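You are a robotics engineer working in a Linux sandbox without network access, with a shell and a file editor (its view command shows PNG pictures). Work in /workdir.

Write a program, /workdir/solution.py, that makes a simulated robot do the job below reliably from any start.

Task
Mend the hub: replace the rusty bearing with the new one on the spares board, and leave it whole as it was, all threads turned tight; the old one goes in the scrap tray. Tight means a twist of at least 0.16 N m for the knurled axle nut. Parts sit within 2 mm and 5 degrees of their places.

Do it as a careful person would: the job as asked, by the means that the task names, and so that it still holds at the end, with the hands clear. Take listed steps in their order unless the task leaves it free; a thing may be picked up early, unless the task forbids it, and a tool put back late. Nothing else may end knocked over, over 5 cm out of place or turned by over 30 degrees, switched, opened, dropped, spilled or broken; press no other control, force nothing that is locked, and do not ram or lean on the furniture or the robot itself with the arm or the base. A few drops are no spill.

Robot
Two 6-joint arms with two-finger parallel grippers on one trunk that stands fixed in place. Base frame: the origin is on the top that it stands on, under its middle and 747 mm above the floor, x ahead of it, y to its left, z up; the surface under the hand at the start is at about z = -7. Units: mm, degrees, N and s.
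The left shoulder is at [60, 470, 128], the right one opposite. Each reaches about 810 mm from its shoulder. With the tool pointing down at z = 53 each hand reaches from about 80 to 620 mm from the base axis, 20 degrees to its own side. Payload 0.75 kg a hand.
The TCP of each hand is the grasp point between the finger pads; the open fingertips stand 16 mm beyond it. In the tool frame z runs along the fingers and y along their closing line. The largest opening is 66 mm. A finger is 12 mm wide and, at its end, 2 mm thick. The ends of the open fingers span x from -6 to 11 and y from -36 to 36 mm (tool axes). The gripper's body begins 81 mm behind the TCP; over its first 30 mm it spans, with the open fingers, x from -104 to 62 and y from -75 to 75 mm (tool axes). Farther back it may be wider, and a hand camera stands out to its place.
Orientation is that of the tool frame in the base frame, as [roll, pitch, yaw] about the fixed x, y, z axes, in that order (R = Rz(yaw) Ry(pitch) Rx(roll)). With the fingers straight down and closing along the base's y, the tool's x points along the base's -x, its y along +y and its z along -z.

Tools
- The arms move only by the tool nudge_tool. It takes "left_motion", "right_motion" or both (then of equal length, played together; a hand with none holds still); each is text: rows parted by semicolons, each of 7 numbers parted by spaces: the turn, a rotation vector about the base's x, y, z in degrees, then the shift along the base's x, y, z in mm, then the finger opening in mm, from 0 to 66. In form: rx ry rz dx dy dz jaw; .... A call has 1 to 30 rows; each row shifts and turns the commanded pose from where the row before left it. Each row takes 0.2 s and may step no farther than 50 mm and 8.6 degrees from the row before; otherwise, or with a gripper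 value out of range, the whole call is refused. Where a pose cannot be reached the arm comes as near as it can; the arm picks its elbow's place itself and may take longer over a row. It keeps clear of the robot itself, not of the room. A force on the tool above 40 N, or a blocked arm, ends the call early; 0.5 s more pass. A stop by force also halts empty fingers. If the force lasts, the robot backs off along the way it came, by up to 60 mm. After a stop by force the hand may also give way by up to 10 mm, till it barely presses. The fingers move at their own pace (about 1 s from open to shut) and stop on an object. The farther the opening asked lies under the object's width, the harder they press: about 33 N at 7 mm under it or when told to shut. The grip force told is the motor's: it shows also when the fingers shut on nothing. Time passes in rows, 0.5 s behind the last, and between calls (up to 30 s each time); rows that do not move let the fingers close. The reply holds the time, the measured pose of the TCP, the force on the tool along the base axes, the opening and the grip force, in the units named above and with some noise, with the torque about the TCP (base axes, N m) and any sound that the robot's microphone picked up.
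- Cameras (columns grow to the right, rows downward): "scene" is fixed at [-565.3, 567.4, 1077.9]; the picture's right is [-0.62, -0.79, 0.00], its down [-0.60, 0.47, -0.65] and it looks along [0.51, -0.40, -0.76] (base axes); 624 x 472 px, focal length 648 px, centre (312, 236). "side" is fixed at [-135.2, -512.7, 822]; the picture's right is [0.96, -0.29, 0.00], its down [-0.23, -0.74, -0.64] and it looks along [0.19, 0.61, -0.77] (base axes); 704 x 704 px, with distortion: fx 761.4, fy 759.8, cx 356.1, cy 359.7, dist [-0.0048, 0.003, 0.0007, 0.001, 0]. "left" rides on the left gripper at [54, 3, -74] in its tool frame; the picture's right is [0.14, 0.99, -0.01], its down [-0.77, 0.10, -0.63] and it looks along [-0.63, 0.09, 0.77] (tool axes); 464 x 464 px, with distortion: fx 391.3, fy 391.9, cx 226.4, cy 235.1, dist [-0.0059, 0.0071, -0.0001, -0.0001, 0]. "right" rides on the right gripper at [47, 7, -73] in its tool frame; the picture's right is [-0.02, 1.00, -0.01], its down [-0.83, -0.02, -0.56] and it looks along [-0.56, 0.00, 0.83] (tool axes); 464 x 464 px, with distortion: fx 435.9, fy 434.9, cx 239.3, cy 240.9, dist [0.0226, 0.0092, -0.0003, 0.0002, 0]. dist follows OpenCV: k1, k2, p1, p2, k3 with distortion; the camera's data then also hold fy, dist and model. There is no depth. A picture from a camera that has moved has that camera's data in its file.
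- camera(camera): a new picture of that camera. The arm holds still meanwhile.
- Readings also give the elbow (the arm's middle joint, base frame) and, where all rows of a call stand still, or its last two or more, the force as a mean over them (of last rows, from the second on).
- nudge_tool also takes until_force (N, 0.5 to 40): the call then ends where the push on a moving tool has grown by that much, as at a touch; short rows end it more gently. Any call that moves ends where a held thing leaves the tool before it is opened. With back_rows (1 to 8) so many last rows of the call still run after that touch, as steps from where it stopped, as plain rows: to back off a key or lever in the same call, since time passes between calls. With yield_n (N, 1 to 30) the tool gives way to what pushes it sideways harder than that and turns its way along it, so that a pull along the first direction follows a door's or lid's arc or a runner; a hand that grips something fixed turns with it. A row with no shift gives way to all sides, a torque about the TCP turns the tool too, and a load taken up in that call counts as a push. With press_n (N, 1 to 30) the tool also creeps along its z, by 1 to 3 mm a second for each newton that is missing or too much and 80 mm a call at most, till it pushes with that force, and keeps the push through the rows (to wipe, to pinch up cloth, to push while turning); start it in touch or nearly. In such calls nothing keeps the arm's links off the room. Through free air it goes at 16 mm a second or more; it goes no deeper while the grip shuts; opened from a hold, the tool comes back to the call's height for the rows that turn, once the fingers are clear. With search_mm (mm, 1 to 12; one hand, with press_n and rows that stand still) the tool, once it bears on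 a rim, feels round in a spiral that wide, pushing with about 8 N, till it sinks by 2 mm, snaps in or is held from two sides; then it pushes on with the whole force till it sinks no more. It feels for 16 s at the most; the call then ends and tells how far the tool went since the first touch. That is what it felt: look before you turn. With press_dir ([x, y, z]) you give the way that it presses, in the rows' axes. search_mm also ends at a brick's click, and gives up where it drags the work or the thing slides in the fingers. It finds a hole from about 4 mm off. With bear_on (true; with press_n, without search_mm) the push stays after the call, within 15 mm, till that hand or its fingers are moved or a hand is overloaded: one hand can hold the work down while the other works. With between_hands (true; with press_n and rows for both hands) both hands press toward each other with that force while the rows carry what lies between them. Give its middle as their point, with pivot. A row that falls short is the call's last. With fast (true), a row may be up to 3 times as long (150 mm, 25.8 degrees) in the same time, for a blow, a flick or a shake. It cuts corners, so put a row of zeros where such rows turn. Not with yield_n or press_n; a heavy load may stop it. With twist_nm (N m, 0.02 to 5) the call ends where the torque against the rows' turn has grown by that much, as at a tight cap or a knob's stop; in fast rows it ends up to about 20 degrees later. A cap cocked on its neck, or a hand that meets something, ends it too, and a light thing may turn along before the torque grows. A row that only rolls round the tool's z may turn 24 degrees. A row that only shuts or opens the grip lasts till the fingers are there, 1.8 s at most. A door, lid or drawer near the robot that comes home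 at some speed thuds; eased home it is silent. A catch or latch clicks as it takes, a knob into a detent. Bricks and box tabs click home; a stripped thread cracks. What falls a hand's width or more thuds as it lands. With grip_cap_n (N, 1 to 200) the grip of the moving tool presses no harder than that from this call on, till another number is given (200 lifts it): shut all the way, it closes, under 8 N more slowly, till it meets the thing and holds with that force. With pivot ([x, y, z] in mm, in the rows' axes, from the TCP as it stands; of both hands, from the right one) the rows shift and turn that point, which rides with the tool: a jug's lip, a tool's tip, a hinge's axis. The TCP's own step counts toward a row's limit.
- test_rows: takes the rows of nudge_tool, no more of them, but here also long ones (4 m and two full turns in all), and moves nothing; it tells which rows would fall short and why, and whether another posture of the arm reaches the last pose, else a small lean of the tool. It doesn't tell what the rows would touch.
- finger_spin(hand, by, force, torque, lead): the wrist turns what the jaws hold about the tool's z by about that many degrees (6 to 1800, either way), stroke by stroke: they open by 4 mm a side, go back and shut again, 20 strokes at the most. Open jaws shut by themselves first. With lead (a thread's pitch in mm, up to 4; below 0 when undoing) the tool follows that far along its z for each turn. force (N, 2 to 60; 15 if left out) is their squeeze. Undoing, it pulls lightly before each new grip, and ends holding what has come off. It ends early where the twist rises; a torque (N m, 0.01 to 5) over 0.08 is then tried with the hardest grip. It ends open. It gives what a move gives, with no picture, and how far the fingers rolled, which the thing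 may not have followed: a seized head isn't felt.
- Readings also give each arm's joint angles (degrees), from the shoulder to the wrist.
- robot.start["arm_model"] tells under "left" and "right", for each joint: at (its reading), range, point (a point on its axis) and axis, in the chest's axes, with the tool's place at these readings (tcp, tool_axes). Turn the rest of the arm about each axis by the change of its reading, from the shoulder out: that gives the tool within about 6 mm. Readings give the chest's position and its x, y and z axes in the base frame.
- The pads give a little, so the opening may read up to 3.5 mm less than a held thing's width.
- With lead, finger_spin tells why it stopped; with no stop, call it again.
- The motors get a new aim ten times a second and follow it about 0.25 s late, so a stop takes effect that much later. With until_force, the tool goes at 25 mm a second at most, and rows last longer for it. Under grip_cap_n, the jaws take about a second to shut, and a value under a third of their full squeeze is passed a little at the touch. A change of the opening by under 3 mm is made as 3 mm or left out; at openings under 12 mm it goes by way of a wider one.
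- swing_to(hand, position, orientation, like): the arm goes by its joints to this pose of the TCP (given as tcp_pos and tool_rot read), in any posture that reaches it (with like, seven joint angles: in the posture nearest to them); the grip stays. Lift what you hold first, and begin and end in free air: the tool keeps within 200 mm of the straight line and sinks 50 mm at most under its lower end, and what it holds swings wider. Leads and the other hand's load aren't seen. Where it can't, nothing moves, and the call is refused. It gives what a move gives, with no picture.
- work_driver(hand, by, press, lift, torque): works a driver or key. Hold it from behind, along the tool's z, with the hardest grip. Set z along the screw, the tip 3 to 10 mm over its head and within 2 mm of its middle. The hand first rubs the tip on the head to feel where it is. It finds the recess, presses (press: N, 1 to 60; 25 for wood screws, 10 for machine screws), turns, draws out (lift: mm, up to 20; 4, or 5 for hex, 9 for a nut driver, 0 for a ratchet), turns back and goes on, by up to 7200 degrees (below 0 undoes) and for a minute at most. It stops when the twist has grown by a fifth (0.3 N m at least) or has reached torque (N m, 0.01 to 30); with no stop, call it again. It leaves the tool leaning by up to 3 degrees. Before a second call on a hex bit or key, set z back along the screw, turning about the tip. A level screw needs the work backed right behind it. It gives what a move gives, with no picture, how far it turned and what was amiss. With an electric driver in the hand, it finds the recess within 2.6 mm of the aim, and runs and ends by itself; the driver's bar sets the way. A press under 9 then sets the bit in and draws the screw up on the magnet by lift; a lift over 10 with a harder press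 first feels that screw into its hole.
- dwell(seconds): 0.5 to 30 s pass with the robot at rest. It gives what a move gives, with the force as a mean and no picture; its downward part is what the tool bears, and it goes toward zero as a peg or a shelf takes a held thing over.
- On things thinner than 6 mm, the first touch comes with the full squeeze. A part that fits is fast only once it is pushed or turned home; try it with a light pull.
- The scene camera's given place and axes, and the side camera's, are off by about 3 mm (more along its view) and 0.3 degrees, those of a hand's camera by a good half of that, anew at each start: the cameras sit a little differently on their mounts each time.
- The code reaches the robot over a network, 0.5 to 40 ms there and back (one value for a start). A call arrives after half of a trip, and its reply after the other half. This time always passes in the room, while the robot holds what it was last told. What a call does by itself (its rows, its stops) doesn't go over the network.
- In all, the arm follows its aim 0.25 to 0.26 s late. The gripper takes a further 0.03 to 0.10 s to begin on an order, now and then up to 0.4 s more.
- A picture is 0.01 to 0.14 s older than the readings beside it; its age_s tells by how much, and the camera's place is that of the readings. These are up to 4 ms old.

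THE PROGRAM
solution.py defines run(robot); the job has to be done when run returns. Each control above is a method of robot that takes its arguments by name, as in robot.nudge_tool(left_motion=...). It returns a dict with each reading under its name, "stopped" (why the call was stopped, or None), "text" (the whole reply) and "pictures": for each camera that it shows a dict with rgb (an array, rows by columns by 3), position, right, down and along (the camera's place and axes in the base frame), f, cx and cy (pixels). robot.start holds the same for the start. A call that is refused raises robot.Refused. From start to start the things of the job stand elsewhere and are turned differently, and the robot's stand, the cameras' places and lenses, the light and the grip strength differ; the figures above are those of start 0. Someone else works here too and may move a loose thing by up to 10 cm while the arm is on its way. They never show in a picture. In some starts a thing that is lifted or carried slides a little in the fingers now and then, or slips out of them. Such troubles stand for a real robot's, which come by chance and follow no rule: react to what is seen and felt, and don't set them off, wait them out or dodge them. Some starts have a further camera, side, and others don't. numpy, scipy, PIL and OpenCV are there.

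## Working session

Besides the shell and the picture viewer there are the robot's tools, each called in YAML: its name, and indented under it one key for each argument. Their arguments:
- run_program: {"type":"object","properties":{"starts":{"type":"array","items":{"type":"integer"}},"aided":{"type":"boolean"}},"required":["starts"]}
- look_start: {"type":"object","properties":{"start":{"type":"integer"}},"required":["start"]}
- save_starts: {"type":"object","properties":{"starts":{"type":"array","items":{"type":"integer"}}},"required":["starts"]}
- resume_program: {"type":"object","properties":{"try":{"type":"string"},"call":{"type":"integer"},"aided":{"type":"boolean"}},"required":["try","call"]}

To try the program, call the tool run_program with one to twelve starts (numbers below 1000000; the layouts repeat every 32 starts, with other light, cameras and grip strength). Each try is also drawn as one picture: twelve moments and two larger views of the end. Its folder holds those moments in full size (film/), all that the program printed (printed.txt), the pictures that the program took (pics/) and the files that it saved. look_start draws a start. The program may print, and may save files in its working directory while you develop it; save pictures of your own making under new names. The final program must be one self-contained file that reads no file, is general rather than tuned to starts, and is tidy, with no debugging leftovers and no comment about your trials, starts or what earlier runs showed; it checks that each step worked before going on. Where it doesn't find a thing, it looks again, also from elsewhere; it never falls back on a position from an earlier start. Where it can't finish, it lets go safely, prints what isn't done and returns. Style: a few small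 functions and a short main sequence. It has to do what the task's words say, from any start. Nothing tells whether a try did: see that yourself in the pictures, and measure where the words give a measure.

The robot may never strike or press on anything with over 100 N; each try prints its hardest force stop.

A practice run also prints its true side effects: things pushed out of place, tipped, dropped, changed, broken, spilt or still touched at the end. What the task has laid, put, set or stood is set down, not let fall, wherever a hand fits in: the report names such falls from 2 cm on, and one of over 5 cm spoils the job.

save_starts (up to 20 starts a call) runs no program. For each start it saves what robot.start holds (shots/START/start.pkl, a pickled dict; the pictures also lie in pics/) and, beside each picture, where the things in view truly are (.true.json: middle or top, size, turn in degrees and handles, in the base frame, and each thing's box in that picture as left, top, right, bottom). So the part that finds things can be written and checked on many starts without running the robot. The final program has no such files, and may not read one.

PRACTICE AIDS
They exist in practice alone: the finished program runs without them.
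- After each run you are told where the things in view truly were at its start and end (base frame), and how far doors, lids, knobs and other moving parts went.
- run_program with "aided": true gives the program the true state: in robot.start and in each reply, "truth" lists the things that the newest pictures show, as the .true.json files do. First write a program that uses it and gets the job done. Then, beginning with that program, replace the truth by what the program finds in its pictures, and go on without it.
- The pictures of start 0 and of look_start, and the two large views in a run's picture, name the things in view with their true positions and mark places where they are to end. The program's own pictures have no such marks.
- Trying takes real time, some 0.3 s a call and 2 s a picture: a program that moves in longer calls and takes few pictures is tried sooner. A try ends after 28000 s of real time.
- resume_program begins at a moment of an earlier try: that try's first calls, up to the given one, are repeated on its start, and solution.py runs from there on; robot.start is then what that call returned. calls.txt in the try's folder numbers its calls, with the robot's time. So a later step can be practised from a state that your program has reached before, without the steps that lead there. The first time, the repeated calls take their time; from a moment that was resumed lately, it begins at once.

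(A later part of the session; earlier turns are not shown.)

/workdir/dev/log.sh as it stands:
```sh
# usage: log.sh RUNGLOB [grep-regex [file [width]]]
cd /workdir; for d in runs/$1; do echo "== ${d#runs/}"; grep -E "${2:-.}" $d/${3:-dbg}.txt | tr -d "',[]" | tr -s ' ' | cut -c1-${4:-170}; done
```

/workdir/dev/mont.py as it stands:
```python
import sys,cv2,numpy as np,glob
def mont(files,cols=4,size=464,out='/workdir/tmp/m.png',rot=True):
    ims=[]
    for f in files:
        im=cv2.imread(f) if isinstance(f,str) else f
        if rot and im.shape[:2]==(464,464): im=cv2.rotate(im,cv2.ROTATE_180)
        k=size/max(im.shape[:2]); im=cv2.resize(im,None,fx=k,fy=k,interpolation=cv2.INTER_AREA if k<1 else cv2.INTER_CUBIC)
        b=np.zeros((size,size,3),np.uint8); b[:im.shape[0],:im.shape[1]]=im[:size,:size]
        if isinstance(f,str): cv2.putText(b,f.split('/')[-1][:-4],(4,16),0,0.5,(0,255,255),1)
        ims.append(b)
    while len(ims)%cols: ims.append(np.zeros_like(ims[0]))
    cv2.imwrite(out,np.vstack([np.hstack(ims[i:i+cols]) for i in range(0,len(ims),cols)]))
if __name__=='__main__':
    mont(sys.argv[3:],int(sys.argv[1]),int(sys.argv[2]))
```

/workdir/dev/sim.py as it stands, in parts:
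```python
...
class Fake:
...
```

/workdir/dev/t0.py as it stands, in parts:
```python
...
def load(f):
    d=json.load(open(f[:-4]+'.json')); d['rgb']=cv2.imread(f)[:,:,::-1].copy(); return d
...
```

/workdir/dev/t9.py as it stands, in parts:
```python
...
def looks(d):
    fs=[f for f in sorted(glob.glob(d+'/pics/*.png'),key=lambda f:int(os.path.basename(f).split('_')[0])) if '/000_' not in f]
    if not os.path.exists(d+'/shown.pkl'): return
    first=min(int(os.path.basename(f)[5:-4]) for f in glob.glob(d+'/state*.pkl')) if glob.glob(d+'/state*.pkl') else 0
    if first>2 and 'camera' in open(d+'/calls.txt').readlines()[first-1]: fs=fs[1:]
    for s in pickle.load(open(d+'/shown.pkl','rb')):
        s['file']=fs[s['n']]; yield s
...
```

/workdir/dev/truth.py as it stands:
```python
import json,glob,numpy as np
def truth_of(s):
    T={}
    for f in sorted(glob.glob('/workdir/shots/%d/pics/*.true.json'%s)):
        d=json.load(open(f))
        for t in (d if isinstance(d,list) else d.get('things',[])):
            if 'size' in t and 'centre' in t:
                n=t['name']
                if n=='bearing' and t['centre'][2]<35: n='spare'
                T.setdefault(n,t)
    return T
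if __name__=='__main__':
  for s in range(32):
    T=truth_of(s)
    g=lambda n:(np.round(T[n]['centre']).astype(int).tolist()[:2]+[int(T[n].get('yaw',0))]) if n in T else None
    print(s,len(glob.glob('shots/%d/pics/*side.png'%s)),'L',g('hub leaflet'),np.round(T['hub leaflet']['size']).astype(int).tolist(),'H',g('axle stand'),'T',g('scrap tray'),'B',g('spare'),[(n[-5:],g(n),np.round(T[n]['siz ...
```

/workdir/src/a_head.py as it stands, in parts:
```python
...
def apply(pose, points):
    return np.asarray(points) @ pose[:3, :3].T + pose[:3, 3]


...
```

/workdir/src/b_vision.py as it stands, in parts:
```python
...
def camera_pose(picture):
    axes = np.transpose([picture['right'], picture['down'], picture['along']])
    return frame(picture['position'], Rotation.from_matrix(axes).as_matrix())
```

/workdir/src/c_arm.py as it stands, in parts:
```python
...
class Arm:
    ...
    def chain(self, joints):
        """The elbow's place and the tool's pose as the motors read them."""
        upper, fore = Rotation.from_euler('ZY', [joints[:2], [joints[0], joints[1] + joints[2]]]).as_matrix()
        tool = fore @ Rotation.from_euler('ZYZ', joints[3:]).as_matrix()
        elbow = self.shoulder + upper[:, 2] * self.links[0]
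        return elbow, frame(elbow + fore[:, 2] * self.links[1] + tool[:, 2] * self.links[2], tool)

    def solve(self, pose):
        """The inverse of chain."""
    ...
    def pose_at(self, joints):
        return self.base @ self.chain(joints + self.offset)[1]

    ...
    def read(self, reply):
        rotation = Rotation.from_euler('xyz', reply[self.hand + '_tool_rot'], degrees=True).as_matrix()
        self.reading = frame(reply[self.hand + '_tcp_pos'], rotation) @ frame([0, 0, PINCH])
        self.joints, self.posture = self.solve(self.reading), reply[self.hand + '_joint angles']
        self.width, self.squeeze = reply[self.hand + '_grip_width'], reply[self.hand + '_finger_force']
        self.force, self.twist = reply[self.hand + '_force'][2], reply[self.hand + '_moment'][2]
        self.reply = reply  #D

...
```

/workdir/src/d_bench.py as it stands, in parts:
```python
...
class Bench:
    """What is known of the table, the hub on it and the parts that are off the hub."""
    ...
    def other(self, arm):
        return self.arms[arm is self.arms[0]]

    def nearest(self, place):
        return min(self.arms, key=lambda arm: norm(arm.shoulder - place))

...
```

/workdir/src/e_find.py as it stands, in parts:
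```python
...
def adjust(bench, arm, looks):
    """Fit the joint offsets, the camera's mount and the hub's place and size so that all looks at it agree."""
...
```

run_program:
  starts: [4,8,10,17,24,5,7,22,25,27]
  aided: true

```text
start 4: the program ran to its end; ended at 1272 s after 1023 calls; force stops 0; side effects: none; picture: runs/040_start4/film.png
truly, at the start (base frame, mm): axle stand middle [128.0, -162.0, 73.0], turned -11.0 degrees; bearing middle [147.0, -337.0, 7.0], turned 35.0 degrees; hub shell middle [128.0, -162.0, 86.0], turned -11.0 degrees; bearing middle [128.0, -162.0, 122.0], turned -11.0 degrees; dust cap middle [128.0, -162.0, 134.0], turned -11.0 degrees; knurled axle nut middle [128.0, -162.0, 152.0], turned 68.0 degrees; scrap tray top [114.0, 152.0, -3.0], turned 50.0 degrees; orange t-shirt middle [398.0, 435.0, 26.0], its own corners (two of the hem, then the upper outer ends) [[379.0, 519.0, -5.0], [401.0, 443.0, -5.0], [301.0, 382.0, -6.0], [469.0, 495.0, -6.0]], the middle of its top edge [374.0, 344.0, -5.0], 21% lying open; spares board middle [157.0, -305.0, -2.0], turned -72.0 degrees; hub leaflet middle [419.0, -3.0, 126.0], turned -77.0 degrees
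truly, at the end (base frame, mm): axle stand middle [125.0, -168.0, 73.0], turned -7.0 degrees; bearing middle [125.0, -167.0, 51.0], turned 103.0 degrees; hub shell middle [125.0, -167.0, 86.0], turned -9.0 degrees; bearing middle [125.0, -167.0, 122.0], turned -9.0 degrees; dust cap middle [125.0, -167.0, 134.0], turned 15.0 degrees; knurled axle nut middle [125.0, -168.0, 148.0], turned 107.0 degrees; rusty bearing middle [110.0, 163.0, 3.0], turned -47.0 degrees; scrap tray top [114.0, 152.0, -3.0], turned 50.0 degrees; spares board middle [158.0, -305.0, -2.0], turned -72.0 degrees
The hub is mended, and the rusty bearing is in the scrap tray.

start 8: the program ran to its end; ended at 1251 s after 1012 calls; force stops 0; side effects: none; picture: runs/040_start8/film.png
truly, at the start (base frame, mm): axle stand middle [159.0, 177.0, 76.0], turned 146.0 degrees; bearing middle [9.0, 315.0, 12.0], turned 94.0 degrees; hub shell middle [159.0, 177.0, 89.0], turned 146.0 degrees; bearing middle [159.0, 177.0, 124.0], turned 146.0 degrees; dust cap middle [159.0, 177.0, 136.0], turned 146.0 degrees; knurled axle nut middle [159.0, 177.0, 152.0], turned -22.0 degrees; scrap tray top [73.0, -161.0, 2.0], turned -107.0 degrees; spares board middle [34.0, 309.0, 3.0], turned 80.0 degrees
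truly, at the end (base frame, mm): axle stand middle [159.0, 177.0, 76.0], turned 146.0 degrees; hub shell middle [159.0, 177.0, 89.0], turned 147.0 degrees; bearing middle [159.0, 177.0, 124.0], turned 147.0 degrees; dust cap middle [159.0, 177.0, 136.0], turned 146.0 degrees; knurled axle nut middle [159.0, 177.0, 149.0], turned 0.0 degrees; rusty bearing middle [81.0, -167.0, 8.0], turned -169.0 degrees; scrap tray top [72.0, -161.0, 2.0], turned -107.0 degrees
The hub is mended, and the rusty bearing is in the scrap tray.

start 10: the program ran to its end; ended at 1089 s after 750 calls; force stops 0; side effects: none; picture: runs/040_start10/film.png
truly, at the start (base frame, mm): axle stand middle [208.0, -99.0, 71.0], turned -67.0 degrees; hub shell middle [208.0, -99.0, 83.0], turned -67.0 degrees; bearing middle [174.0, -292.0, 6.0], turned 74.0 degrees; dust cap middle [208.0, -99.0, 130.0], turned -67.0 degrees; knurled axle nut middle [208.0, -99.0, 147.0], turned -162.0 degrees; rusty bearing middle [208.0, -99.0, 118.0], turned -67.0 degrees; scrap tray top [59.0, 264.0, -3.0], turned 67.0 degrees; orange t-shirt middle [283.0, 512.0, 25.0], its own corners (two of the hem, then the upper outer ends) [[252.0, 593.0, -6.0], [285.0, 521.0, -6.0], [196.0, 446.0, -6.0], [344.0, 583.0, -6.0]], the middle of its top edge [274.0, 419.0, -5.0], 21% lying open; spares board middle [149.0, -263.0, -3.0], turned -82.0 degrees; hub leaflet middle [389.0, 93.0, 125.0], turned -74.0 degrees
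truly, at the end (base frame, mm): axle stand middle [205.0, -102.0, 71.0], turned -67.0 degrees; hub shell middle [205.0, -102.0, 83.0], turned -54.0 degrees; bearing middle [205.0, -102.0, 118.0], turned 85.0 degrees; dust cap middle [205.0, -102.0, 130.0], turned -68.0 degrees; knurled axle nut middle [205.0, -102.0, 144.0], turned -58.0 degrees; rusty bearing middle [55.0, 247.0, 2.0], turned -55.0 degrees; scrap tray top [58.0, 257.0, -3.0], turned 67.0 degrees; orange t-shirt middle [283.0, 512.0, 25.0], its own corners (two of the hem, then the upper outer ends) [[252.0, 593.0, -6.0], [285.0, 521.0, -6.0], [196.0, 446.0, -6.0], [344.0, 583.0, -6.0]], the middle of its top edge [274.0, 419.0, -5.0], 21% lying open; spares board middle [149.0, -263.0, -3.0], turned -82.0 degrees; hub leaflet middle [389.0, 93.0, 125.0], turned -74.0 degrees; scrap tray middle [58.0, 257.0, 3.0], turned -113.0 degrees
The hub is mended, and the rusty bearing is in the scrap tray.

start 17: the program ran to its end; ended at 569 s after 396 calls; force stops 0; side effects: none; picture: runs/040_start17/film.png
truly, at the start (base frame, mm): axle stand middle [69.0, -148.0, 70.0], turned -99.0 degrees; hub shell middle [69.0, -148.0, 81.0], turned -99.0 degrees; bearing middle [181.0, -376.0, 11.0], turned -157.0 degrees; dust cap middle [69.0, -148.0, 123.0], turned -99.0 degrees; knurled axle nut middle [69.0, -148.0, 138.0], turned 126.0 degrees; rusty bearing middle [69.0, -148.0, 112.0], turned -99.0 degrees; scrap tray top [193.0, 141.0, 3.0], turned 77.0 degrees; orange t-shirt middle [488.0, 369.0, 32.0], its own corners (two of the hem, then the upper outer ends) [[483.0, 456.0, 1.0], [493.0, 377.0, 1.0], [385.0, 333.0, 0.0], [568.0, 418.0, 0.0]], the middle of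 its top edge [451.0, 283.0, 1.0], 21% lying open; spares board middle [156.0, -331.0, 3.0], turned -106.0 degrees; hub leaflet middle [463.0, -97.0, 132.0], turned -104.0 degrees
truly, at the end (base frame, mm): axle stand middle [67.0, -149.0, 70.0], turned -96.0 degrees; spacer tube middle [67.0, -149.0, 81.0], turned -89.0 degrees; hub shell middle [68.0, -149.0, 81.0], turned -87.0 degrees; bearing middle [179.0, -374.0, 10.0], turned -156.0 degrees; dust cap middle [259.0, -122.0, 6.0], turned -124.0 degrees; knurled axle nut middle [199.0, -180.0, 5.0], turned 136.0 degrees; rusty bearing middle [183.0, 155.0, 8.0], turned -169.0 degrees; scrap tray top [194.0, 142.0, 3.0], turned 77.0 degrees; orange t-shirt middle [488.0, 369.0, 32.0], its own corners (two of the hem, then the upper outer ends) [[483.0, 456.0, 1.0], [493.0, 377.0, 1.0], [385.0, 333.0, 0.0], [568.0, 418.0, 0.0]], the middle of its top edge [451.0, 283.0, 1.0], 21% lying open; spares board middle [153.0, -326.0, 3.0], turned -106.0 degrees; hub leaflet middle [463.0, -97.0, 132.0], turned -104.0 degrees; scrap tray middle [194.0, 142.0, 10.0], turned -103.0 degrees
Stopped because the right arm was stopped on its way. Not done: mount new bearing, mount dust cap, mount axle nut.

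start 24: the program ran to its end; ended at 1263 s after 986 calls; force stops 0; side effects: none; picture: runs/040_start24/film.png
truly, at the start (base frame, mm): axle stand middle [68.0, -141.0, 70.0], turned -122.0 degrees; bearing middle [223.0, -225.0, 8.0], turned -33.0 degrees; hub shell middle [68.0, -141.0, 82.0], turned -122.0 degrees; bearing middle [68.0, -141.0, 115.0], turned -122.0 degrees; dust cap middle [68.0, -141.0, 126.0], turned -122.0 degrees; knurled axle nut middle [68.0, -141.0, 140.0], turned 132.0 degrees; scrap tray top [135.0, 258.0, 0.0], turned 52.0 degrees; orange t-shirt middle [416.0, 481.0, 28.0], its own corners (two of the hem, then the upper outer ends) [[397.0, 566.0, -2.0], [419.0, 490.0, -3.0], [320.0, 428.0, -3.0], [487.0, 542.0, -3.0]], the middle of its top edge [393.0, 390.0, -2.0], 21% lying open; spares board middle [188.0, -258.0, 0.0], turned -102.0 degrees; scrap tray middle [135.0, 258.0, 6.0], turned -128.0 degrees
truly, at the end (base frame, mm): axle stand middle [68.0, -146.0, 70.0], turned -126.0 degrees; hub shell middle [68.0, -146.0, 82.0], turned -133.0 degrees; bearing middle [68.0, -146.0, 115.0], turned -133.0 degrees; dust cap middle [68.0, -146.0, 126.0], turned -135.0 degrees; knurled axle nut middle [68.0, -146.0, 139.0], turned -127.0 degrees; rusty bearing middle [124.0, 266.0, 5.0], turned -77.0 degrees; scrap tray top [135.0, 258.0, 0.0], turned 52.0 degrees; orange t-shirt middle [416.0, 481.0, 28.0], its own corners (two of the hem, then the upper outer ends) [[397.0, 566.0, -2.0], [419.0, 490.0, -3.0], [320.0, 428.0, -3.0], [487.0, 542.0, -3.0]], the middle of its top edge [393.0, 390.0, -2.0], 21% lying open; spares board middle [188.0, -258.0, 0.0], turned -102.0 degrees; scrap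 tray middle [135.0, 258.0, 6.0], turned -128.0 degrees
The hub is mended, and the rusty bearing is in the scrap tray.

start 5: the program ran to its end; ended at 984 s after 621 calls; force stops 0; side effects: rusty bearing was dropped, not set down; picture: runs/040_start5/film.png
truly, at the start (base frame, mm): axle stand middle [147.0, 40.0, 75.0], turned -103.0 degrees; bearing middle [12.0, -276.0, 3.0], turned -176.0 degrees; hub shell middle [147.0, 40.0, 87.0], turned -103.0 degrees; bearing middle [147.0, 40.0, 121.0], turned -103.0 degrees; dust cap middle [147.0, 40.0, 132.0], turned -103.0 degrees; knurled axle nut middle [147.0, 40.0, 147.0], turned -178.0 degrees; scrap tray top [88.0, 210.0, 2.0], turned 89.0 degrees; orange t-shirt middle [448.0, 411.0, 30.0], its own corners (two of the hem, then the upper outer ends) [[451.0, 498.0, 0.0], [453.0, 418.0, 0.0], [341.0, 385.0, -1.0], [532.0, 452.0, -1.0]], the middle of its top edge [402.0, 329.0, 0.0], 21% lying open; hub leaflet middle [389.0, 37.0, 131.0], turned -88.0 degrees; scrap tray middle [88.0, 210.0, 9.0], turned -91.0 degrees; spares board middle [65.0, -305.0, 2.0], turned -42.0 degrees
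truly, at the end (base frame, mm): axle stand middle [154.0, 44.0, 75.0], turned -97.0 degrees; bearing middle [12.0, -276.0, 3.0], turned -176.0 degrees; spacer tube middle [256.0, 105.0, 27.0], turned -83.0 degrees; hub shell middle [240.0, 297.0, 31.0], turned -62.0 degrees; bearing middle [240.0, 297.0, 65.0], turned -62.0 degrees; dust cap middle [-42.0, 163.0, 5.0], turned -125.0 degrees; knurled axle nut middle [227.0, 158.0, 5.0], turned 172.0 degrees; rusty bearing middle [22.0, 172.0, 14.0], turned 76.0 degrees; scrap tray top [90.0, 210.0, 2.0], turned 90.0 degrees; orange t-shirt middle [448.0, 411.0, 30.0], its own corners (two of the hem, then the upper outer ends) [[451.0, 498.0, 0.0], [453.0, 418.0, 0.0], [341.0, 385.0, -1.0], [532.0, 452.0, -1.0]], the middle of its top edge [402.0, 329.0, 0.0], 21% lying open; spares board middle [65.0, -305.0, 2.0], turned -42.0 degrees
Stopped because the rusty bearing is no longer where it was. Not done: remove rusty bearing, mount new bearing, mount spacer tube, mount hub shell, mount dust cap, mount axle nut.

start 7: the program ran to its end; ended at 679 s after 519 calls; force stops 0; side effects: none; picture: runs/040_start7/film.png
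truly, at the start (base frame, mm): axle stand middle [118.0, 0.0, 67.0], turned -81.0 degrees; bearing middle [81.0, -286.0, -1.0], turned -135.0 degrees; hub shell middle [118.0, 0.0, 78.0], turned -81.0 degrees; bearing middle [118.0, 0.0, 111.0], turned -81.0 degrees; dust cap middle [118.0, 0.0, 122.0], turned -81.0 degrees; knurled axle nut middle [118.0, 0.0, 136.0], turned 151.0 degrees; scrap tray top [34.0, 216.0, -2.0], turned 80.0 degrees; hub leaflet middle [349.0, 53.0, 126.0], turned -101.0 degrees; spares board middle [159.0, -197.0, -2.0], turned -51.0 degrees; scrap tray middle [34.0, 216.0, 4.0], turned -100.0 degrees; orange t-shirt middle [289.0, 510.0, 26.0], its own corners (two of the hem, then the upper outer ends) [[263.0, 593.0, -5.0], [292.0, 519.0, -5.0], [197.0, 450.0, -5.0], [355.0, 576.0, -5.0]], the middle of its top edge [273.0, 418.0, -4.0], 21% lying open
truly, at the end (base frame, mm): axle stand middle [120.0, 3.0, 67.0], turned -78.0 degrees; bearing middle [46.0, -161.0, -1.0], turned -177.0 degrees; spacer tube middle [200.0, 91.0, 21.0], turned -67.0 degrees; hub shell middle [-112.0, 140.0, 25.0], turned -113.0 degrees; bearing middle [-112.0, 140.0, 58.0], turned -113.0 degrees; dust cap middle [206.0, 193.0, 0.0], turned -59.0 degrees; knurled axle nut middle [149.0, 133.0, 0.0], turned 105.0 degrees; rusty bearing middle [24.0, 211.0, 3.0], turned -30.0 degrees; scrap tray top [34.0, 216.0, -2.0], turned 80.0 degrees; orange t-shirt middle [289.0, 510.0, 26.0], its own corners (two of the hem, then the upper outer ends) [[263.0, 593.0, -5.0], [292.0, 519.0, -5.0], [197.0, 450.0, -5.0], [355.0, 576.0, -5.0]], the middle of its top edge [273.0, 418.0, -4.0], 21% lying open; spares board middle [159.0, -197.0, -2.0], turned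 -51.0 degrees; hub leaflet middle [349.0, 53.0, 126.0], turned -101.0 degrees
Stopped because there is no free place for the new bearing. Not done: mount new bearing, mount spacer tube, mount hub shell, mount dust cap, mount axle nut.

start 22: the program ran to its end; ended at 830 s after 537 calls; force stops 0; side effects: none; picture: runs/040_start22/film.png
truly, at the start (base frame, mm): axle stand middle [139.0, -29.0, 65.0], turned -69.0 degrees; hub shell middle [139.0, -29.0, 76.0], turned -69.0 degrees; bearing middle [108.0, -203.0, 5.0], turned -136.0 degrees; dust cap middle [139.0, -29.0, 120.0], turned -69.0 degrees; knurled axle nut middle [139.0, -29.0, 135.0], turned 154.0 degrees; rusty bearing middle [139.0, -29.0, 109.0], turned -69.0 degrees; scrap tray top [10.0, 292.0, -3.0], turned 87.0 degrees; hub leaflet middle [407.0, 96.0, 125.0], turned -73.0 degrees; spares board middle [129.0, -226.0, -3.0], turned -103.0 degrees
truly, at the end (base frame, mm): axle stand middle [140.0, -29.0, 65.0], turned -68.0 degrees; bearing middle [140.0, -29.0, 44.0], turned -65.0 degrees; hub shell middle [140.0, -28.0, 76.0], turned -62.0 degrees; bearing middle [108.0, -203.0, 5.0], turned -136.0 degrees; dust cap middle [282.0, -209.0, -1.0], turned -98.0 degrees; knurled axle nut middle [22.0, -155.0, -1.0], turned 149.0 degrees; rusty bearing middle [150.0, 101.0, -2.0], turned 152.0 degrees; scrap tray top [10.0, 292.0, -3.0], turned 87.0 degrees; orange t-shirt middle [291.0, 549.0, 25.0], its own corners (two of the hem, then the upper outer ends) [[259.0, 629.0, -6.0], [293.0, 558.0, -6.0], [205.0, 481.0, -6.0], [352.0, 620.0, -6.0]], the middle of its top edge [283.0, 455.0, -5.0], 21% lying open; hub leaflet middle [407.0, 96.0, 125.0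], turned -73.0 degrees; spares board middle [129.0, -226.0, -3.0], turned -103.0 degrees
Stopped because the fingers do not get round the rusty bearing. Not done: remove rusty bearing, mount new bearing, mount dust cap, mount axle nut.

start 25: the program ran to its end; ended at 1203 s after 933 calls; force stops 0; side effects: none; picture: runs/040_start25/film.png
truly, at the start (base frame, mm): axle stand middle [171.0, -46.0, 71.0], turned 86.0 degrees; bearing middle [76.0, 322.0, 3.0], turned 116.0 degrees; hub shell middle [171.0, -46.0, 82.0], turned 86.0 degrees; bearing middle [171.0, -46.0, 115.0], turned 86.0 degrees; dust cap middle [171.0, -46.0, 126.0], turned 86.0 degrees; knurled axle nut middle [171.0, -46.0, 139.0], turned 86.0 degrees; scrap tray top [14.0, -199.0, 1.0], turned -116.0 degrees; spares board middle [150.0, 245.0, 2.0], turned 83.0 degrees; scrap tray middle [14.0, -199.0, 8.0], turned 64.0 degrees
truly, at the end (base frame, mm): axle stand middle [184.0, -64.0, 71.0], turned 75.0 degrees; bearing middle [184.0, -64.0, 50.0], turned 146.0 degrees; hub shell middle [184.0, -64.0, 82.0], turned 77.0 degrees; bearing middle [184.0, -64.0, 115.0], turned 78.0 degrees; dust cap middle [184.0, -64.0, 126.0], turned 70.0 degrees; knurled axle nut middle [184.0, -64.0, 139.0], turned 42.0 degrees; rusty bearing middle [22.0, -207.0, 6.0], turned 158.0 degrees; scrap tray top [14.0, -198.0, 1.0], turned -116.0 degrees; spares board middle [150.0, 245.0, 2.0], turned 83.0 degrees
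The hub is mended, and the rusty bearing is in the scrap tray.

start 27: the program ran to its end; ended at 571 s after 412 calls; force stops 0; side effects: hub bearing is still touched; picture: runs/040_start27/film.png
truly, at the start (base frame, mm): axle stand middle [191.0, 0.0, 61.0], turned -109.0 degrees; hub shell middle [191.0, 0.0, 71.0], turned -109.0 degrees; bearing middle [213.0, -192.0, 0.0], turned 22.0 degrees; dust cap middle [191.0, 0.0, 113.0], turned -109.0 degrees; knurled axle nut middle [191.0, 0.0, 126.0], turned -109.0 degrees; rusty bearing middle [191.0, 0.0, 103.0], turned -109.0 degrees; scrap tray top [86.0, 216.0, -5.0], turned 113.0 degrees; hub leaflet middle [401.0, 117.0, 123.0], turned -71.0 degrees; spares board middle [205.0, -241.0, -6.0], turned -112.0 degrees; scrap tray middle [86.0, 216.0, 2.0], turned -67.0 degrees
truly, at the end (base frame, mm): axle stand middle [195.0, 1.0, 61.0], turned -101.0 degrees; bearing middle [195.0, 1.0, 41.0], turned -101.0 degrees; spacer tube middle [195.0, 1.0, 72.0], turned -103.0 degrees; hub shell middle [195.0, 1.0, 71.0], turned -105.0 degrees; bearing middle [213.0, -193.0, 131.0], turned 23.0 degrees; dust cap middle [-40.0, 168.0, -3.0], turned -147.0 degrees; knurled axle nut middle [210.0, 137.0, -4.0], turned 113.0 degrees; rusty bearing middle [87.0, 222.0, -1.0], turned 126.0 degrees; scrap tray top [86.0, 216.0, -5.0], turned 113.0 degrees; spares board middle [204.0, -244.0, -6.0], turned -113.0 degrees; orange t-shirt middle [330.0, 524.0, 23.0], its own corners (two of the hem, then the upper outer ends) [[304.0, 606.0, -8.0], [333.0, 532.0, -8.0], [239.0, 463.0, -8.0], [396.0, 590.0, -8.0]], the middle of its top edge [314.0, 431.0, -7.0], 21% lying open; hub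 leaflet middle [401.0, 117.0, 123.0], turned -71.0 degrees
Stopped because there is no free place for the new bearing. Not done: mount new bearing, mount dust cap, mount axle nut.
```

```bash
cd /workdir; bash dev/log.sh '040_*' 'TROUB|!|size|Error|after press|nut end' dbg 150
```

```text
== 040_start10
24/38 size 1.048 1.054 leaflet array( 0.93 -10.4 )
407/617 TROUBLE the scrap tray is not to be seen | remove:1357 scrap:1003 find_tray:784
531/780 after press -0.15190379326409698 26.8
730/1062 ! right stopped in row 13 (right hand): the torque grew by the amount asked; the commanded pose is now the measured one 209.49 -106.84 149. -
741/1080 nut end 0.9371603685248431
== 040_start17
24/39 size 0.947 0.953 leaflet 
334/474 TROUBLE the fingers do not get round the new bearing | mount:1363 slide_on:1135 over_axle:1103 fetch:981 pick_up:934 grasp:893
344/490 ! right "right hand out of reach approached as far as the arm can: row 5 (row 5: the arm would meet the robots body; short by 3.0 mm and 3.0 d
344/490 TROUBLE the right arm was stopped on its way | mount:1363 slide_on:1135 over_axle:1103 fetch:981 pick_up:929 travel:638 play:423
354/506 ! right "right hand out of reach approached as far as the arm can: row 29 (row 29: the arm would meet the robots body; short by 1.0 mm and 5.0
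354/506 TROUBLE the right arm was stopped on its way | mount:1363 slide_on:1135 over_axle:1103 fetch:984 pick_up:929 travel:638 play:423
364/523 ! right "right hand out of reach approached as far as the arm can: row 7 (row 7: the arm would meet the robots body; short by 1.0 mm and 5.0 d
364/523 TROUBLE the right arm was stopped on its way | mount:1363 slide_on:1135 over_axle:1103 fetch:984 pick_up:929 travel:638 play:423
374/540 ! right "right hand out of reach approached as far as the arm can: row 27 (row 27: the arm would meet the robots body; short by 1.0 mm and 5.0
374/540 TROUBLE the right arm was stopped on its way | mount:1363 slide_on:1135 over_axle:1103 fetch:984 pick_up:929 travel:638 play:423
386/558 ! right "right hand out of reach approached as far as the arm can: row 4 (row 4: the arm would meet the robots body; short by 7.0 mm and 4.0 d
386/558 TROUBLE the right arm was stopped on its way | mount:1363 slide_on:1135 over_axle:1103 fetch:981 pick_up:934 grasp:891 move:455 play:423
== 040_start22
24/42 size 0.982 0.98 leaflet array(-4.01 -5.86)
173/252 ! right stopped in row 5 (right hand): the held thing left the tool; the commanded pose is now the measured one 143.3 -24.99 158.75 -1.4 -1.8 
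173/252 TROUBLE the right arm was stopped on its way | remove:1356 take_off:1087 unscrew:1213 roll:492 play:423
368/516 TROUBLE the fingers do not get round the rusty bearing | remove:1357 scrap:1002 fetch:984 pick_up:934 grasp:893
398/572 TROUBLE the left arm has no room or reach | remove:1357 scrap:1004 set_down:942 posture:618
436/639 TROUBLE the fingers do not get round the rusty bearing | remove:1357 scrap:1002 fetch:984 pick_up:934 grasp:893
457/686 TROUBLE the fingers do not get round the rusty bearing | remove:1357 scrap:1002 fetch:984 pick_up:934 grasp:893
489/747 TROUBLE the left arm has no room or reach | remove:1357 scrap:1004 set_down:942 posture:618
527/816 TROUBLE the fingers do not get round the rusty bearing | remove:1357 scrap:1002 fetch:984 pick_up:934 grasp:893
== 040_start24
24/37 size 0.990 1.0 leaflet 
294/388 ! right stopped in row 3 (right hand): the held thing left the tool; the commanded pose is now the measured one 75.09 -144.68 146.4 0.5 -0.1 0
294/388 TROUBLE the right arm was stopped on its way | remove:1356 take_off:1094 lift_clear:1020 creep:466 move:455 play:423
769/973 after press -0.2722234966942523 25.4
964/1233 ! right stopped in row 5 (right hand): the torque grew by the amount asked; the commanded pose is now the measured one 74.56 -145.89 142.89 -
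977/1253 nut end 0.5048291269330605
== 040_start25
24/37 size 0.971 0.986 leaflet array(-5.58 0.28)
702/886 after press 0.006673804596019295 26.2
816/1025 TROUBLE the nut is not seen on the axle | mount:1365 screw_down:1257 grip_nut:1174
909/1170 ! right stopped in row 7 (right hand): the torque grew by the amount asked; the commanded pose is now the measured one 174.26 -63.26 139.64 0
924/1193 nut end 0.4108736757636393
== 040_start27
24/41 size 0.926 0.946 leaflet array(-3.1 9.46)
380/537 TROUBLE there is no free place for the new bearing | mount:1363 slide_on:1135 over_axle:1103 fetch:983 free_spot:969
387/544 TROUBLE there is no free place for the new bearing | mount:1363 slide_on:1135 over_axle:1103 fetch:983 free_spot:969
394/551 TROUBLE there is no free place for the new bearing | mount:1363 slide_on:1135 over_axle:1103 fetch:983 free_spot:969
398/555 TROUBLE there is no free place for the new bearing | mount:1363 slide_on:1135 over_axle:1103 fetch:983 free_spot:969
402/558 TROUBLE there is no free place for the new bearing | mount:1363 slide_on:1135 over_axle:1103 fetch:983 free_spot:969
406/562 TROUBLE there is no free place for the new bearing | mount:1363 slide_on:1135 over_axle:1103 fetch:983 free_spot:969
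== 040_start4
24/39 size 1.077 1.081 leaflet array(-0.54 -3.12)
755/925 after press -0.0030005337476950444 25.9
977/1218 ! right stopped in row 19 (right hand): the held thing left the tool; the commanded pose is now the measured one 144.84 -173. 160.36 -0.3 1.6
977/1218 TROUBLE the right arm was stopped on its way | mount:1365 screw_down:1258 roll:492 play:423
1002/1244 ! right stopped in row 4 (right hand): the torque grew by the amount asked; the commanded pose is now the measured one 130.38 -162.69 154.05
1014/1263 nut end 0.11539736530124856
== 040_start5
24/38 size 1.014 1.034 leaflet array( 0.95 10.19)
499/672 TROUBLE the scrap tray is not to be seen | remove:1357 scrap:1003 find_tray:784
509/690 ! left heard: thud stopped in row 6 (left hand): the held thing left the tool; the commanded pose is now the measured one -55.25 214. 207.48 1
509/690 TROUBLE the left arm was stopped on its way | remove:1357 scrap:1004 set_down:944 travel:638 play:423
578/909 TROUBLE the rusty bearing is not to be seen | remove:1357 scrap:1002 fetch:978 find:765
589/933 TROUBLE the rusty bearing is no longer where it was | remove:1357 scrap:1002 fetch:984 pick_up:931
600/950 TROUBLE the rusty bearing is no longer where it was | remove:1357 scrap:1002 fetch:984 pick_up:931
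611/970 TROUBLE the rusty bearing is no longer where it was | remove:1357 scrap:1002 fetch:984 pick_up:931
== 040_start7
24/43 size 0.972 0.986 leaflet array(1. 5.5)
460/617 TROUBLE there is no free place for the new bearing | mount:1363 slide_on:1135 over_axle:1103 fetch:983 free_spot:969
467/624 TROUBLE there is no free place for the new bearing | mount:1363 slide_on:1135 over_axle:1103 fetch:983 free_spot:969
474/631 TROUBLE there is no free place for the new bearing | mount:1363 slide_on:1135 over_axle:1103 fetch:983 free_spot:969
478/634 TROUBLE there is no free place for the new bearing | mount:1363 slide_on:1135 over_axle:1103 fetch:983 free_spot:969
482/638 TROUBLE there is no free place for the new bearing | mount:1363 slide_on:1135 over_axle:1103 fetch:983 free_spot:969
486/641 TROUBLE there is no free place for the new bearing | mount:1363 slide_on:1135 over_axle:1103 fetch:983 free_spot:969
== 040_start8
24/38 size 1.051 1.054 leaflet 
658/811 TROUBLE the spacer tube does not go on the axle | mount:1363 slide_on:1136 enter:1129
789/958 after press -0.4691998579183121 26.2
993/1226 ! left stopped in row 10 (left hand): the torque grew by the amount asked; the commanded pose is now the measured one 146.24 172.72 153.97 -0
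1003/1242 nut end -0.0486170367240959
```

```bash
cd /workdir && ls runs/040_start5/film | tail -4; python3 - <<'E'
import cv2,glob,numpy as np
ims=[]
for n in (5,7,22,27):
    f=sorted(glob.glob('runs/040_start%d/pics/*_s*.png'%n),key=lambda f:int(f.split('/')[-1].split('_')[0]))[-1]
    im=cv2.imread(f); im=cv2.resize(im,(700,int(700*im.shape[0]/im.shape[1]))); c=np.zeros((700,700,3),np.uint8); c[:im.shape[0]]=im; ims.append(c[:560])
cv2.imwrite('tmp/m.png',np.vstack([np.hstack(ims[:2]),np.hstack(ims[2:])]))
E
bash dev/log.sh '040_start22' '.' all 210 | sed -n '/STEP remove rusty/,$p' | grep -v "pull\|bear " | sed -n 14,62p
```

```text
08_612s.png
09_715s.png
10_897s.png
11_984s.png
313/434 grasp rusty bearing 30.0 33.0 f 0.5 -0.3 -0.62 6.4 
314/434 see hand rusty bearing 159.23 -34.78 112.51 0.1 -0.8 0.7 scores 0.7 0.62 0.43 0.38 slid -0.16 0.08 -0.56 -0.2 -0.65 -0. free -0.23 0.12 -0.54 -0.4 -0.93 -0. p42
328/453 creep -1 27.3/6 20.9/7 15.9/8 10.2/7 6.4/8 4.5/7 2.5/6 1.1/7 -0.7/6 aim -0.8 0. 0.4 trim -0.2 -0.2 0.3 0.1 -0.3 -0.4
332/458 travel left 329.9 409.9 318.1 -12. -2. 75. -0. 105. -4. room 17 ends 38 27
333/466 travel right 247.36 67.82 55.84 71. 63. 29. 3. 92. 4. room 7 ends 8 11
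335/469 see hand rusty bearing 247.89 67.3 46.7 -0. 0.5 0.81 scores 0.81 0.73 0.62 0.63 slid 0.11 -0.07 0.08 0.24 0.28 0. free 0.13 -0.07 0.06 0.31 0.35 0. p43
341/475 creep 1 8.7/2 6.5/2 5.6/2 2.2/3 -0.3/2 aim 6.8 0.13 0.08 trim -0.1 -0.1 0.3 -0.1 -0.7 -0.1
352/486 creep 1 19.1/2 17.7/2 17.7/1 17.6/2 17.6/2 16.8/2 16.2/2 15.8/4 13.7/3 13.8/4 13.5/7 aim 15.8 0.89 0.35 trim -0.1 -0.4 0.8 -0.3 -1. 0. 
352/486 set rusty bearing 248.91 68.36 1.47
355/490 travel right 238.19 35.13 72.14 71. 51. 47. 3. 84. 4. room 32 ends 32 4
357/491 see loose rusty bearing 248.69 69.15 1.14 -0. -0. 0.79 scores 0.79 p44
357/491 travel right 329.9 -410.1 318.1 13. -3. 75. 4. 110. 4. room 32 ends 32 29
359/499 travel left 248.67 69.13 57.52 -65. 33. 80. -0. 64. -4. room 24 ends 42 28
361/506 see loose rusty bearing 222.54 74.71 -1.34 -1.4 7.7 0.8 scores 0.41 0.55 0.57 0.69 0.69 0.7 0.55 p45
368/516 creep 1 11.8/6 7.8/5 5.1/5 3.4/5 3.0/6 3.0/10 aim 1.0 -0.3 -0.4 trim 0.1 -0.1 0.2 -0.1 -0.2 0.4
368/516 TROUBLE the fingers do not get round the rusty bearing | remove:1357 scrap:1002 fetch:984 pick_up:934 grasp:893
375/523 STEP remove rusty bearing (axle st 140 -29 65 0) (bearing 108 -203 5 0) (rusty b 228 77 -2 0)
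375/523 travel left 329.9 409.9 318.1 -12. -2. 75. -0. 105. -4. room 25 ends 36 24
376/528 travel right 222.43 39.79 69.33 73. 51. 48. 3. 84. -12. room 23 ends 23 29
379/536 see loose rusty bearing 249.37 68.74 1.17 -0. -0. 0.76 scores 0.76 p46
379/536 travel right 329.9 -410.1 318.1 13. -3. 75. 4. 110. 4. room 23 ends 23 29
381/544 travel left 249.35 68.72 57.55 -65. 34. 80. -0. 64. -19. room 24 ends 44 25
383/550 see loose rusty bearing 222.07 76.51 0.45 0.2 -0.3 0.78 scores 0.41 0.52 0.54 0.68 0.68 0.68 0.68 p47
392/562 creep 1 11.5/5 8.3/5 5.3/5 3.2/5 2.3/5 1.2/4 0.5/6 -0.9/8 aim -0.5 -0.21 -0.27 trim -0.1 -0.1 0.1 0.2 -0.1 -0.4
394/564 grasp rusty bearing 29.9 32.4 f 0.8 -0.03 2.89 5.56
395/564 see hand rusty bearing 220.32 74.61 1.29 0.2 -0.2 0.74 scores 0.74 0.66 0.56 0.56 slid -0.68 -2.89 -0.92 0.04 -0.11 0. free -0.66 -2.9 -0.95 0.04 -0.09 0. p48
396/566 travel left 58.66 188.84 221.5 -90. -4. 95. -0. 87. 85. room 26 ends 26 23
398/572 tray 15. 295. 0. 40.0
398/572 TROUBLE the left arm has no room or reach | remove:1357 scrap:1004 set_down:942 posture:618
402/575 STEP remove rusty bearing (axle st 140 -29 65 0) (bearing 108 -203 5 0) (rusty b 65 190 213 0)
402/575 travel left 144.28 100.68 54.63 -77. 23. 97. -0. 58. 31. room 30 ends 30 13
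404/579 see hand rusty bearing 144.58 100.32 50.12 0.3 0.3 0.72 scores 0.72 0.64 0.4 0.4 slid -0.07 0.05 0.04 -0.02 -0.28 0. free -0.09 0.05 0.05 -0.04 -0.33 0. p50
411/587 creep 1 13.7/4 9.3/4 5.4/5 3.9/5 1.3/3 0.2/4 aim 2.2 -0.17 -0.37 trim -0.2 0. -0. 0.1 -0.2 -0.1
420/595 creep 1 19.2/4 19.1/5 16.7/4 16.7/3 15.3/4 14.5/5 13.6/4 13.6/5 13.6/9 aim 13.2 -0.37 0.43 trim 0.2 0.3 -0.5 -0.3 -0.1 0.3
420/595 set rusty bearing 143.64 100.44 1.62
423/600 travel left 329.9 409.9 318.1 -12. -2. 75. -0. 105. -4. room 27 ends 38 28
424/606 travel right 130.62 68.04 72.29 83. 53. 44. 3. 86. 20. room 31 ends 32 33
427/614 see loose rusty bearing 171.46 95.03 1.94 -0. -0. 0.73 scores 0.73 0.62 0.63 0.61 0.51 0.62 0.51 p51
427/614 travel right 329.9 -410.1 318.1 13. -3. 75. 4. 110. 4. room 31 ends 32 33
429/625 travel left 171.09 107.95 56.62 -70. 15. 110. -7. 40. 19. room 26 ends 44 26
431/631 see loose rusty bearing 145.45 102.04 1.61 -11.2 -8.5 0.67 scores 0.43 0.42 0.49 0.55 0.56 0.51 0.57 p52
436/639 creep 1 11.6/4 7.2/6 5.3/4 5.1/11 aim 3.6 0.68 0.42 trim 0.2 0. -0.1 0.1 0.1 0.1
436/639 TROUBLE the fingers do not get round the rusty bearing | remove:1357 scrap:1002 fetch:984 pick_up:934 grasp:893
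443/646 STEP remove rusty bearing (axle st 140 -29 65 0) (bearing 140 -29 44 0) (bearing 108 -203 5 0) (rusty b 149 101 -2 0)
443/646 travel left 329.9 409.9 318.1 -12. -2. 75. -0. 105. -4. room 26 ends 35 24
444/652 travel right 141.17 67.39 72.28 82. 53. 43. 3. 86. 4. room 24 ends 31 33
447/660 see loose rusty bearing 171.46 95.21 1.72 -0. -0. 0.74 scores 0.74 0.64 0.64 0.6 0.57 0.63 0.55 p53
447/660 travel right 329.9 -410.1 318.1 13. -3. 75. 4. 110. 4. room 24 ends 31 33
449/671 travel left 167.76 107.58 56.41 -73. 15. 110. -0. 39. -4. room 29 ends 44 24
```

View /workdir/tmp/m.png

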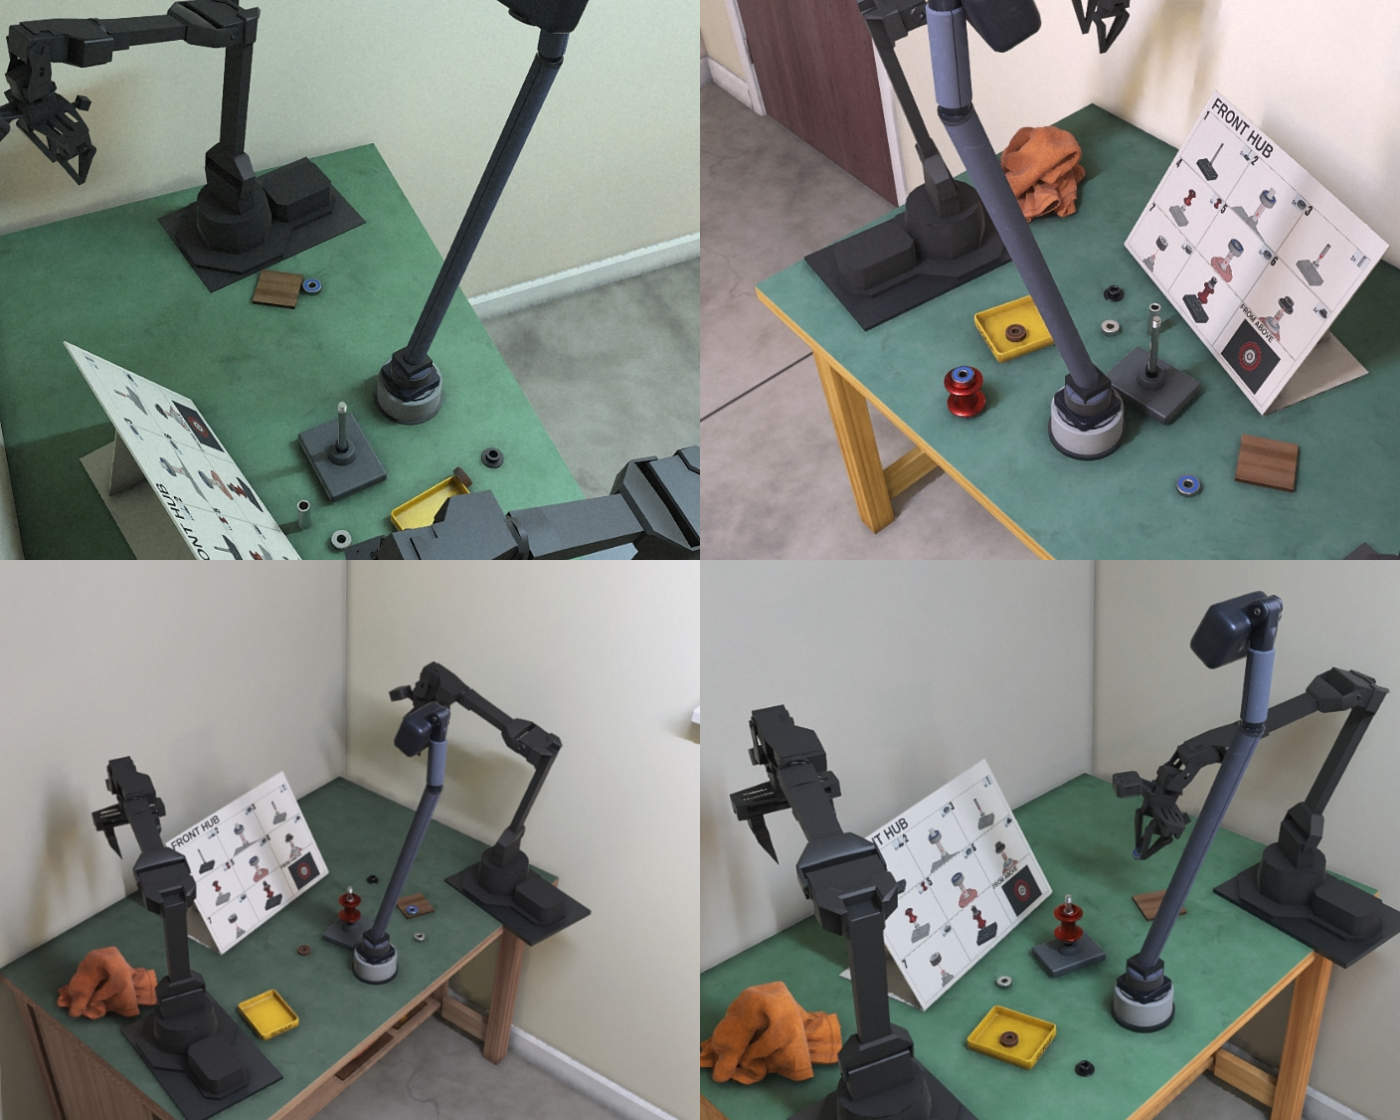

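```bash
cd /workdir && cat dev/t0.py | head -30; cat > dev/t19.py <<'E'
__name__='x'; exec(open('/workdir/dev/t9.py').read()); exec(open('/workdir/dev/sim.py').read())
D={}
for d in sorted(glob.glob('/workdir/runs/039_*')+glob.glob('/workdir/runs/040_*')+glob.glob('/workdir/runs/031_*')):
    n=int(d.split('start')[1]); b=Bench(Fake(n)); L={}
    for s in looks(d):
        if s['tag']!='cal' or s['score']<.25: continue
        arm=b.arms['right' in s['file']]; j=arm.solve(camera_pose(load(s['file']))@inv(arm.bracket)); seen=inv(s['cam'])@s['pose']
        L.setdefault(arm.hand,{})[s['n']]=(j,apply(seen,[0,0,57*s['size']])/s['size'],seen[:3,2])
    D[n]={h:list(v.values())[:6] for h,v in L.items()}
pickle.dump(D,open('/workdir/tmp/cal.pkl','wb'))
E
python3 dev/t19.py; cat > dev/t20.py <<'E'
exec(open('/workdir/dev/sim.py').read())
D=pickle.load(open('/workdir/tmp/cal.pkl','rb')); E=[]
for n in sorted(D):
    b=Bench(Fake(n)); T=truth_of(n); true=np.r_[T['axle stand']['centre'][:2],0]; b.hub=true+[20,-20,0]; b.worker=b.nearest(true); b.helper=b.other(b.worker); out=[]
    for arm in (b.worker,b.helper):
        L=D[n][arm.hand]; r=adjust(b,arm,L); j=L[2][0]; E.append((b.hub-true)[:2])
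        out+=[arm.hand[0],(b.hub-true)[:2].round(),np.degrees(arm.offset).round(1),(arm.pose_at(j)-arm.chain(j)[1])[:2,3].round(),round(r,1)]
    print(n,*out)
print(np.sqrt(np.mean(np.square(E),0)),abs(np.array(E)).max(0))
E
python3 dev/t20.py | tr -s ' '
```

```text
import sys,json,glob,pickle,time,os
sys.path.insert(0,'/workdir/dev')
for f in sorted(glob.glob('/workdir/src/[ab]_*.py')): exec(compile(open(f).read(),f,'exec'))
from mont import mont
np.set_printoptions(precision=2,suppress=True,linewidth=200)
def load(f):
    d=json.load(open(f[:-4]+'.json')); d['rgb']=cv2.imread(f)[:,:,::-1].copy(); return d
def draw(v,pts,scale=2,box=None,rot=True,mask=True,text=''):
    im=v.rgb[:,:,::-1].astype(np.uint8).copy()
    if mask: im[cv2.Canny((v.clear*255).astype(np.uint8),50,100)>0]=(255,255,0)
    im=cv2.resize(im,None,fx=scale,fy=scale,interpolation=cv2.INTER_CUBIC)
    for u,c in zip(pts,[(0,255,0),(0,255,255),(255,0,255)]):
        for x,y in u: cv2.circle(im,(int(round((x+.5)*scale-.5)),int(round((y+.5)*scale-.5))),1+(scale>2),c,-1)
    if box is not None:
        cx,cy,h=[int(a*scale) for a in box]; im=cv2.copyMakeBorder(im,h,h,h,h,0)[max(cy,0):max(cy,0)+2*h,max(cx,0):max(cx,0)+2*h]
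    im=cv2.rotate(im,cv2.ROTATE_180) if rot else im.copy()
    cv2.putText(im,text,(4,int(im.shape[0]/22)),0,im.shape[0]/800,(0,255,255),2)
    return im
0 r [14. 3.] [-0. -0. -0.4 1.2 -3.7 -3.9] [-1. 16.] 1.3 l [-2. 1.] [ 0. -0. -0.2 1.4 2.1 -2.4] [6. 7.] 2.2
1 l [-3. -1.] [ 0. 0.2 0.1 -0.3 1.1 0. ] [-1. 4.] 1.2 r [-6. 4.] [-0. -0. 0. 2.9 -0.9 -1.1] [-10. 5.] 1.0
2 r [-2. 5.] [-0. -0.1 -0.4 3.1 -0.5 -2.1] [-8. 7.] 1.1 l [6. 2.] [-0. 0.1 0.1 2.7 0.7 -0.7] [10. 4.] 1.0
3 r [-18. 6.] [-0. -0.4 -0.1 3.8 2.9 -0.7] [-14. -9.] 1.3 l [9. 2.] [-0. 0.1 0.1 1.7 -1.2 -0.6] [ 8. -3.] 1.4
4 r [5. 4.] [-0. 0.2 -0.1 2.6 -2.6 0. ] [-7. 13.] 1.3 l [-8. -1.] [ 0. -0.2 -0.4 -0. 2.6 -2.2] [-0. 8.] 0.9
5 l [-7. -3.] [ 0. 0.3 -0.1 -2.9 0.9 6.3] [-10. 1.] 2.1 r [-10. 1.] [-0. 0.2 0.2 0.6 2.1 -2. ] [-3. -8.] 1.8
6 r [-12. 5.] [-0. -0. -0.2 2.3 2.5 -0.8] [-9. -7.] 2.0 l [-9. -4.] [-0. -0. -0. -2.8 0. 2.4] [-10. -2.] 0.9
7 l [15. 6.] [ 0. 0.1 0.4 4.6 -1.3 -5. ] [18. -1.] 1.7 r [ 7. -2.] [-0. 0.3 0.2 -1.6 -1.3 -0.6] [7. 4.] 1.5
8 l [-13. -4.] [ 0. -0.1 -0. -3.6 2.2 -0.4] [-14. 4.] 1.2 r [4. 0.] [ 0. 0.1 -0.1 -1.1 -0.6 -0.1] [4. 2.] 0.7
10 r [ 4. -4.] [-0. 0.3 0.3 -2.9 0.2 -1.2] [ 9. -5.] 1.0 l [9. 3.] [-0. 0.2 -0.1 2.8 -0.5 -2.7] [9. 0.] 0.9
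12 r [ 9. -1.] [-0. 0.2 -0.3 -1.5 -1.6 -0.1] [8. 5.] 0.8 l [-8. -5.] [ 0. 0.1 0.4 -2.2 -0.1 1.7] [-9. -1.] 0.8
17 r [ 2. -0.] [-0. -0.2 -0.1 -0.5 -0.1 0.5] [2. 0.] 0.9 l [9. 3.] [-0. 0.6 -0.3 2.4 -0.3 -3.2] [ 8. -3.] 1.1
22 r [20. -6.] [ 0. -0. -0.1 -4. -2.4 -3.8] [18. 6.] 1.3 l [-5. -0.] [ 0. -0. 0.2 0.1 1.4 3.9] [-0. 5.] 1.3
24 r [ 8. -2.] [-0. 0.2 0.4 -1.9 -1.4 -3. ] [7. 4.] 1.3 l [-11. -2.] [ 0. 0.1 -0.1 -1.4 2.1 0.2] [-5. 7.] 1.1
25 r [-5. 2.] [-0. 0.3 0.2 0.9 0.5 -3. ] [-5. -1.] 1.0 l [-2. -1.] [-0. 0.2 0.1 -1.2 -0.7 -5. ] [-4. -3.] 1.7
27 l [-8. -4.] [ 0. -0.2 0.2 -2. 0.8 -1.7] [-7. 2.] 1.2 r [ 7. -5.] [ 0. -0.2 0.3 -2.9 -0.4 -2.4] [11. -3.] 1.1
30 l [-8. -4.] [ 0. 0. -0.3 -2.3 1.3 3.9] [-8. 3.] 1.3 r [-9. 4.] [ 0. -0.2 -0.1 2.5 0.7 -0.7] [-8. -2.] 0.8
[9.1 3.4] [19.7 6.5]
```

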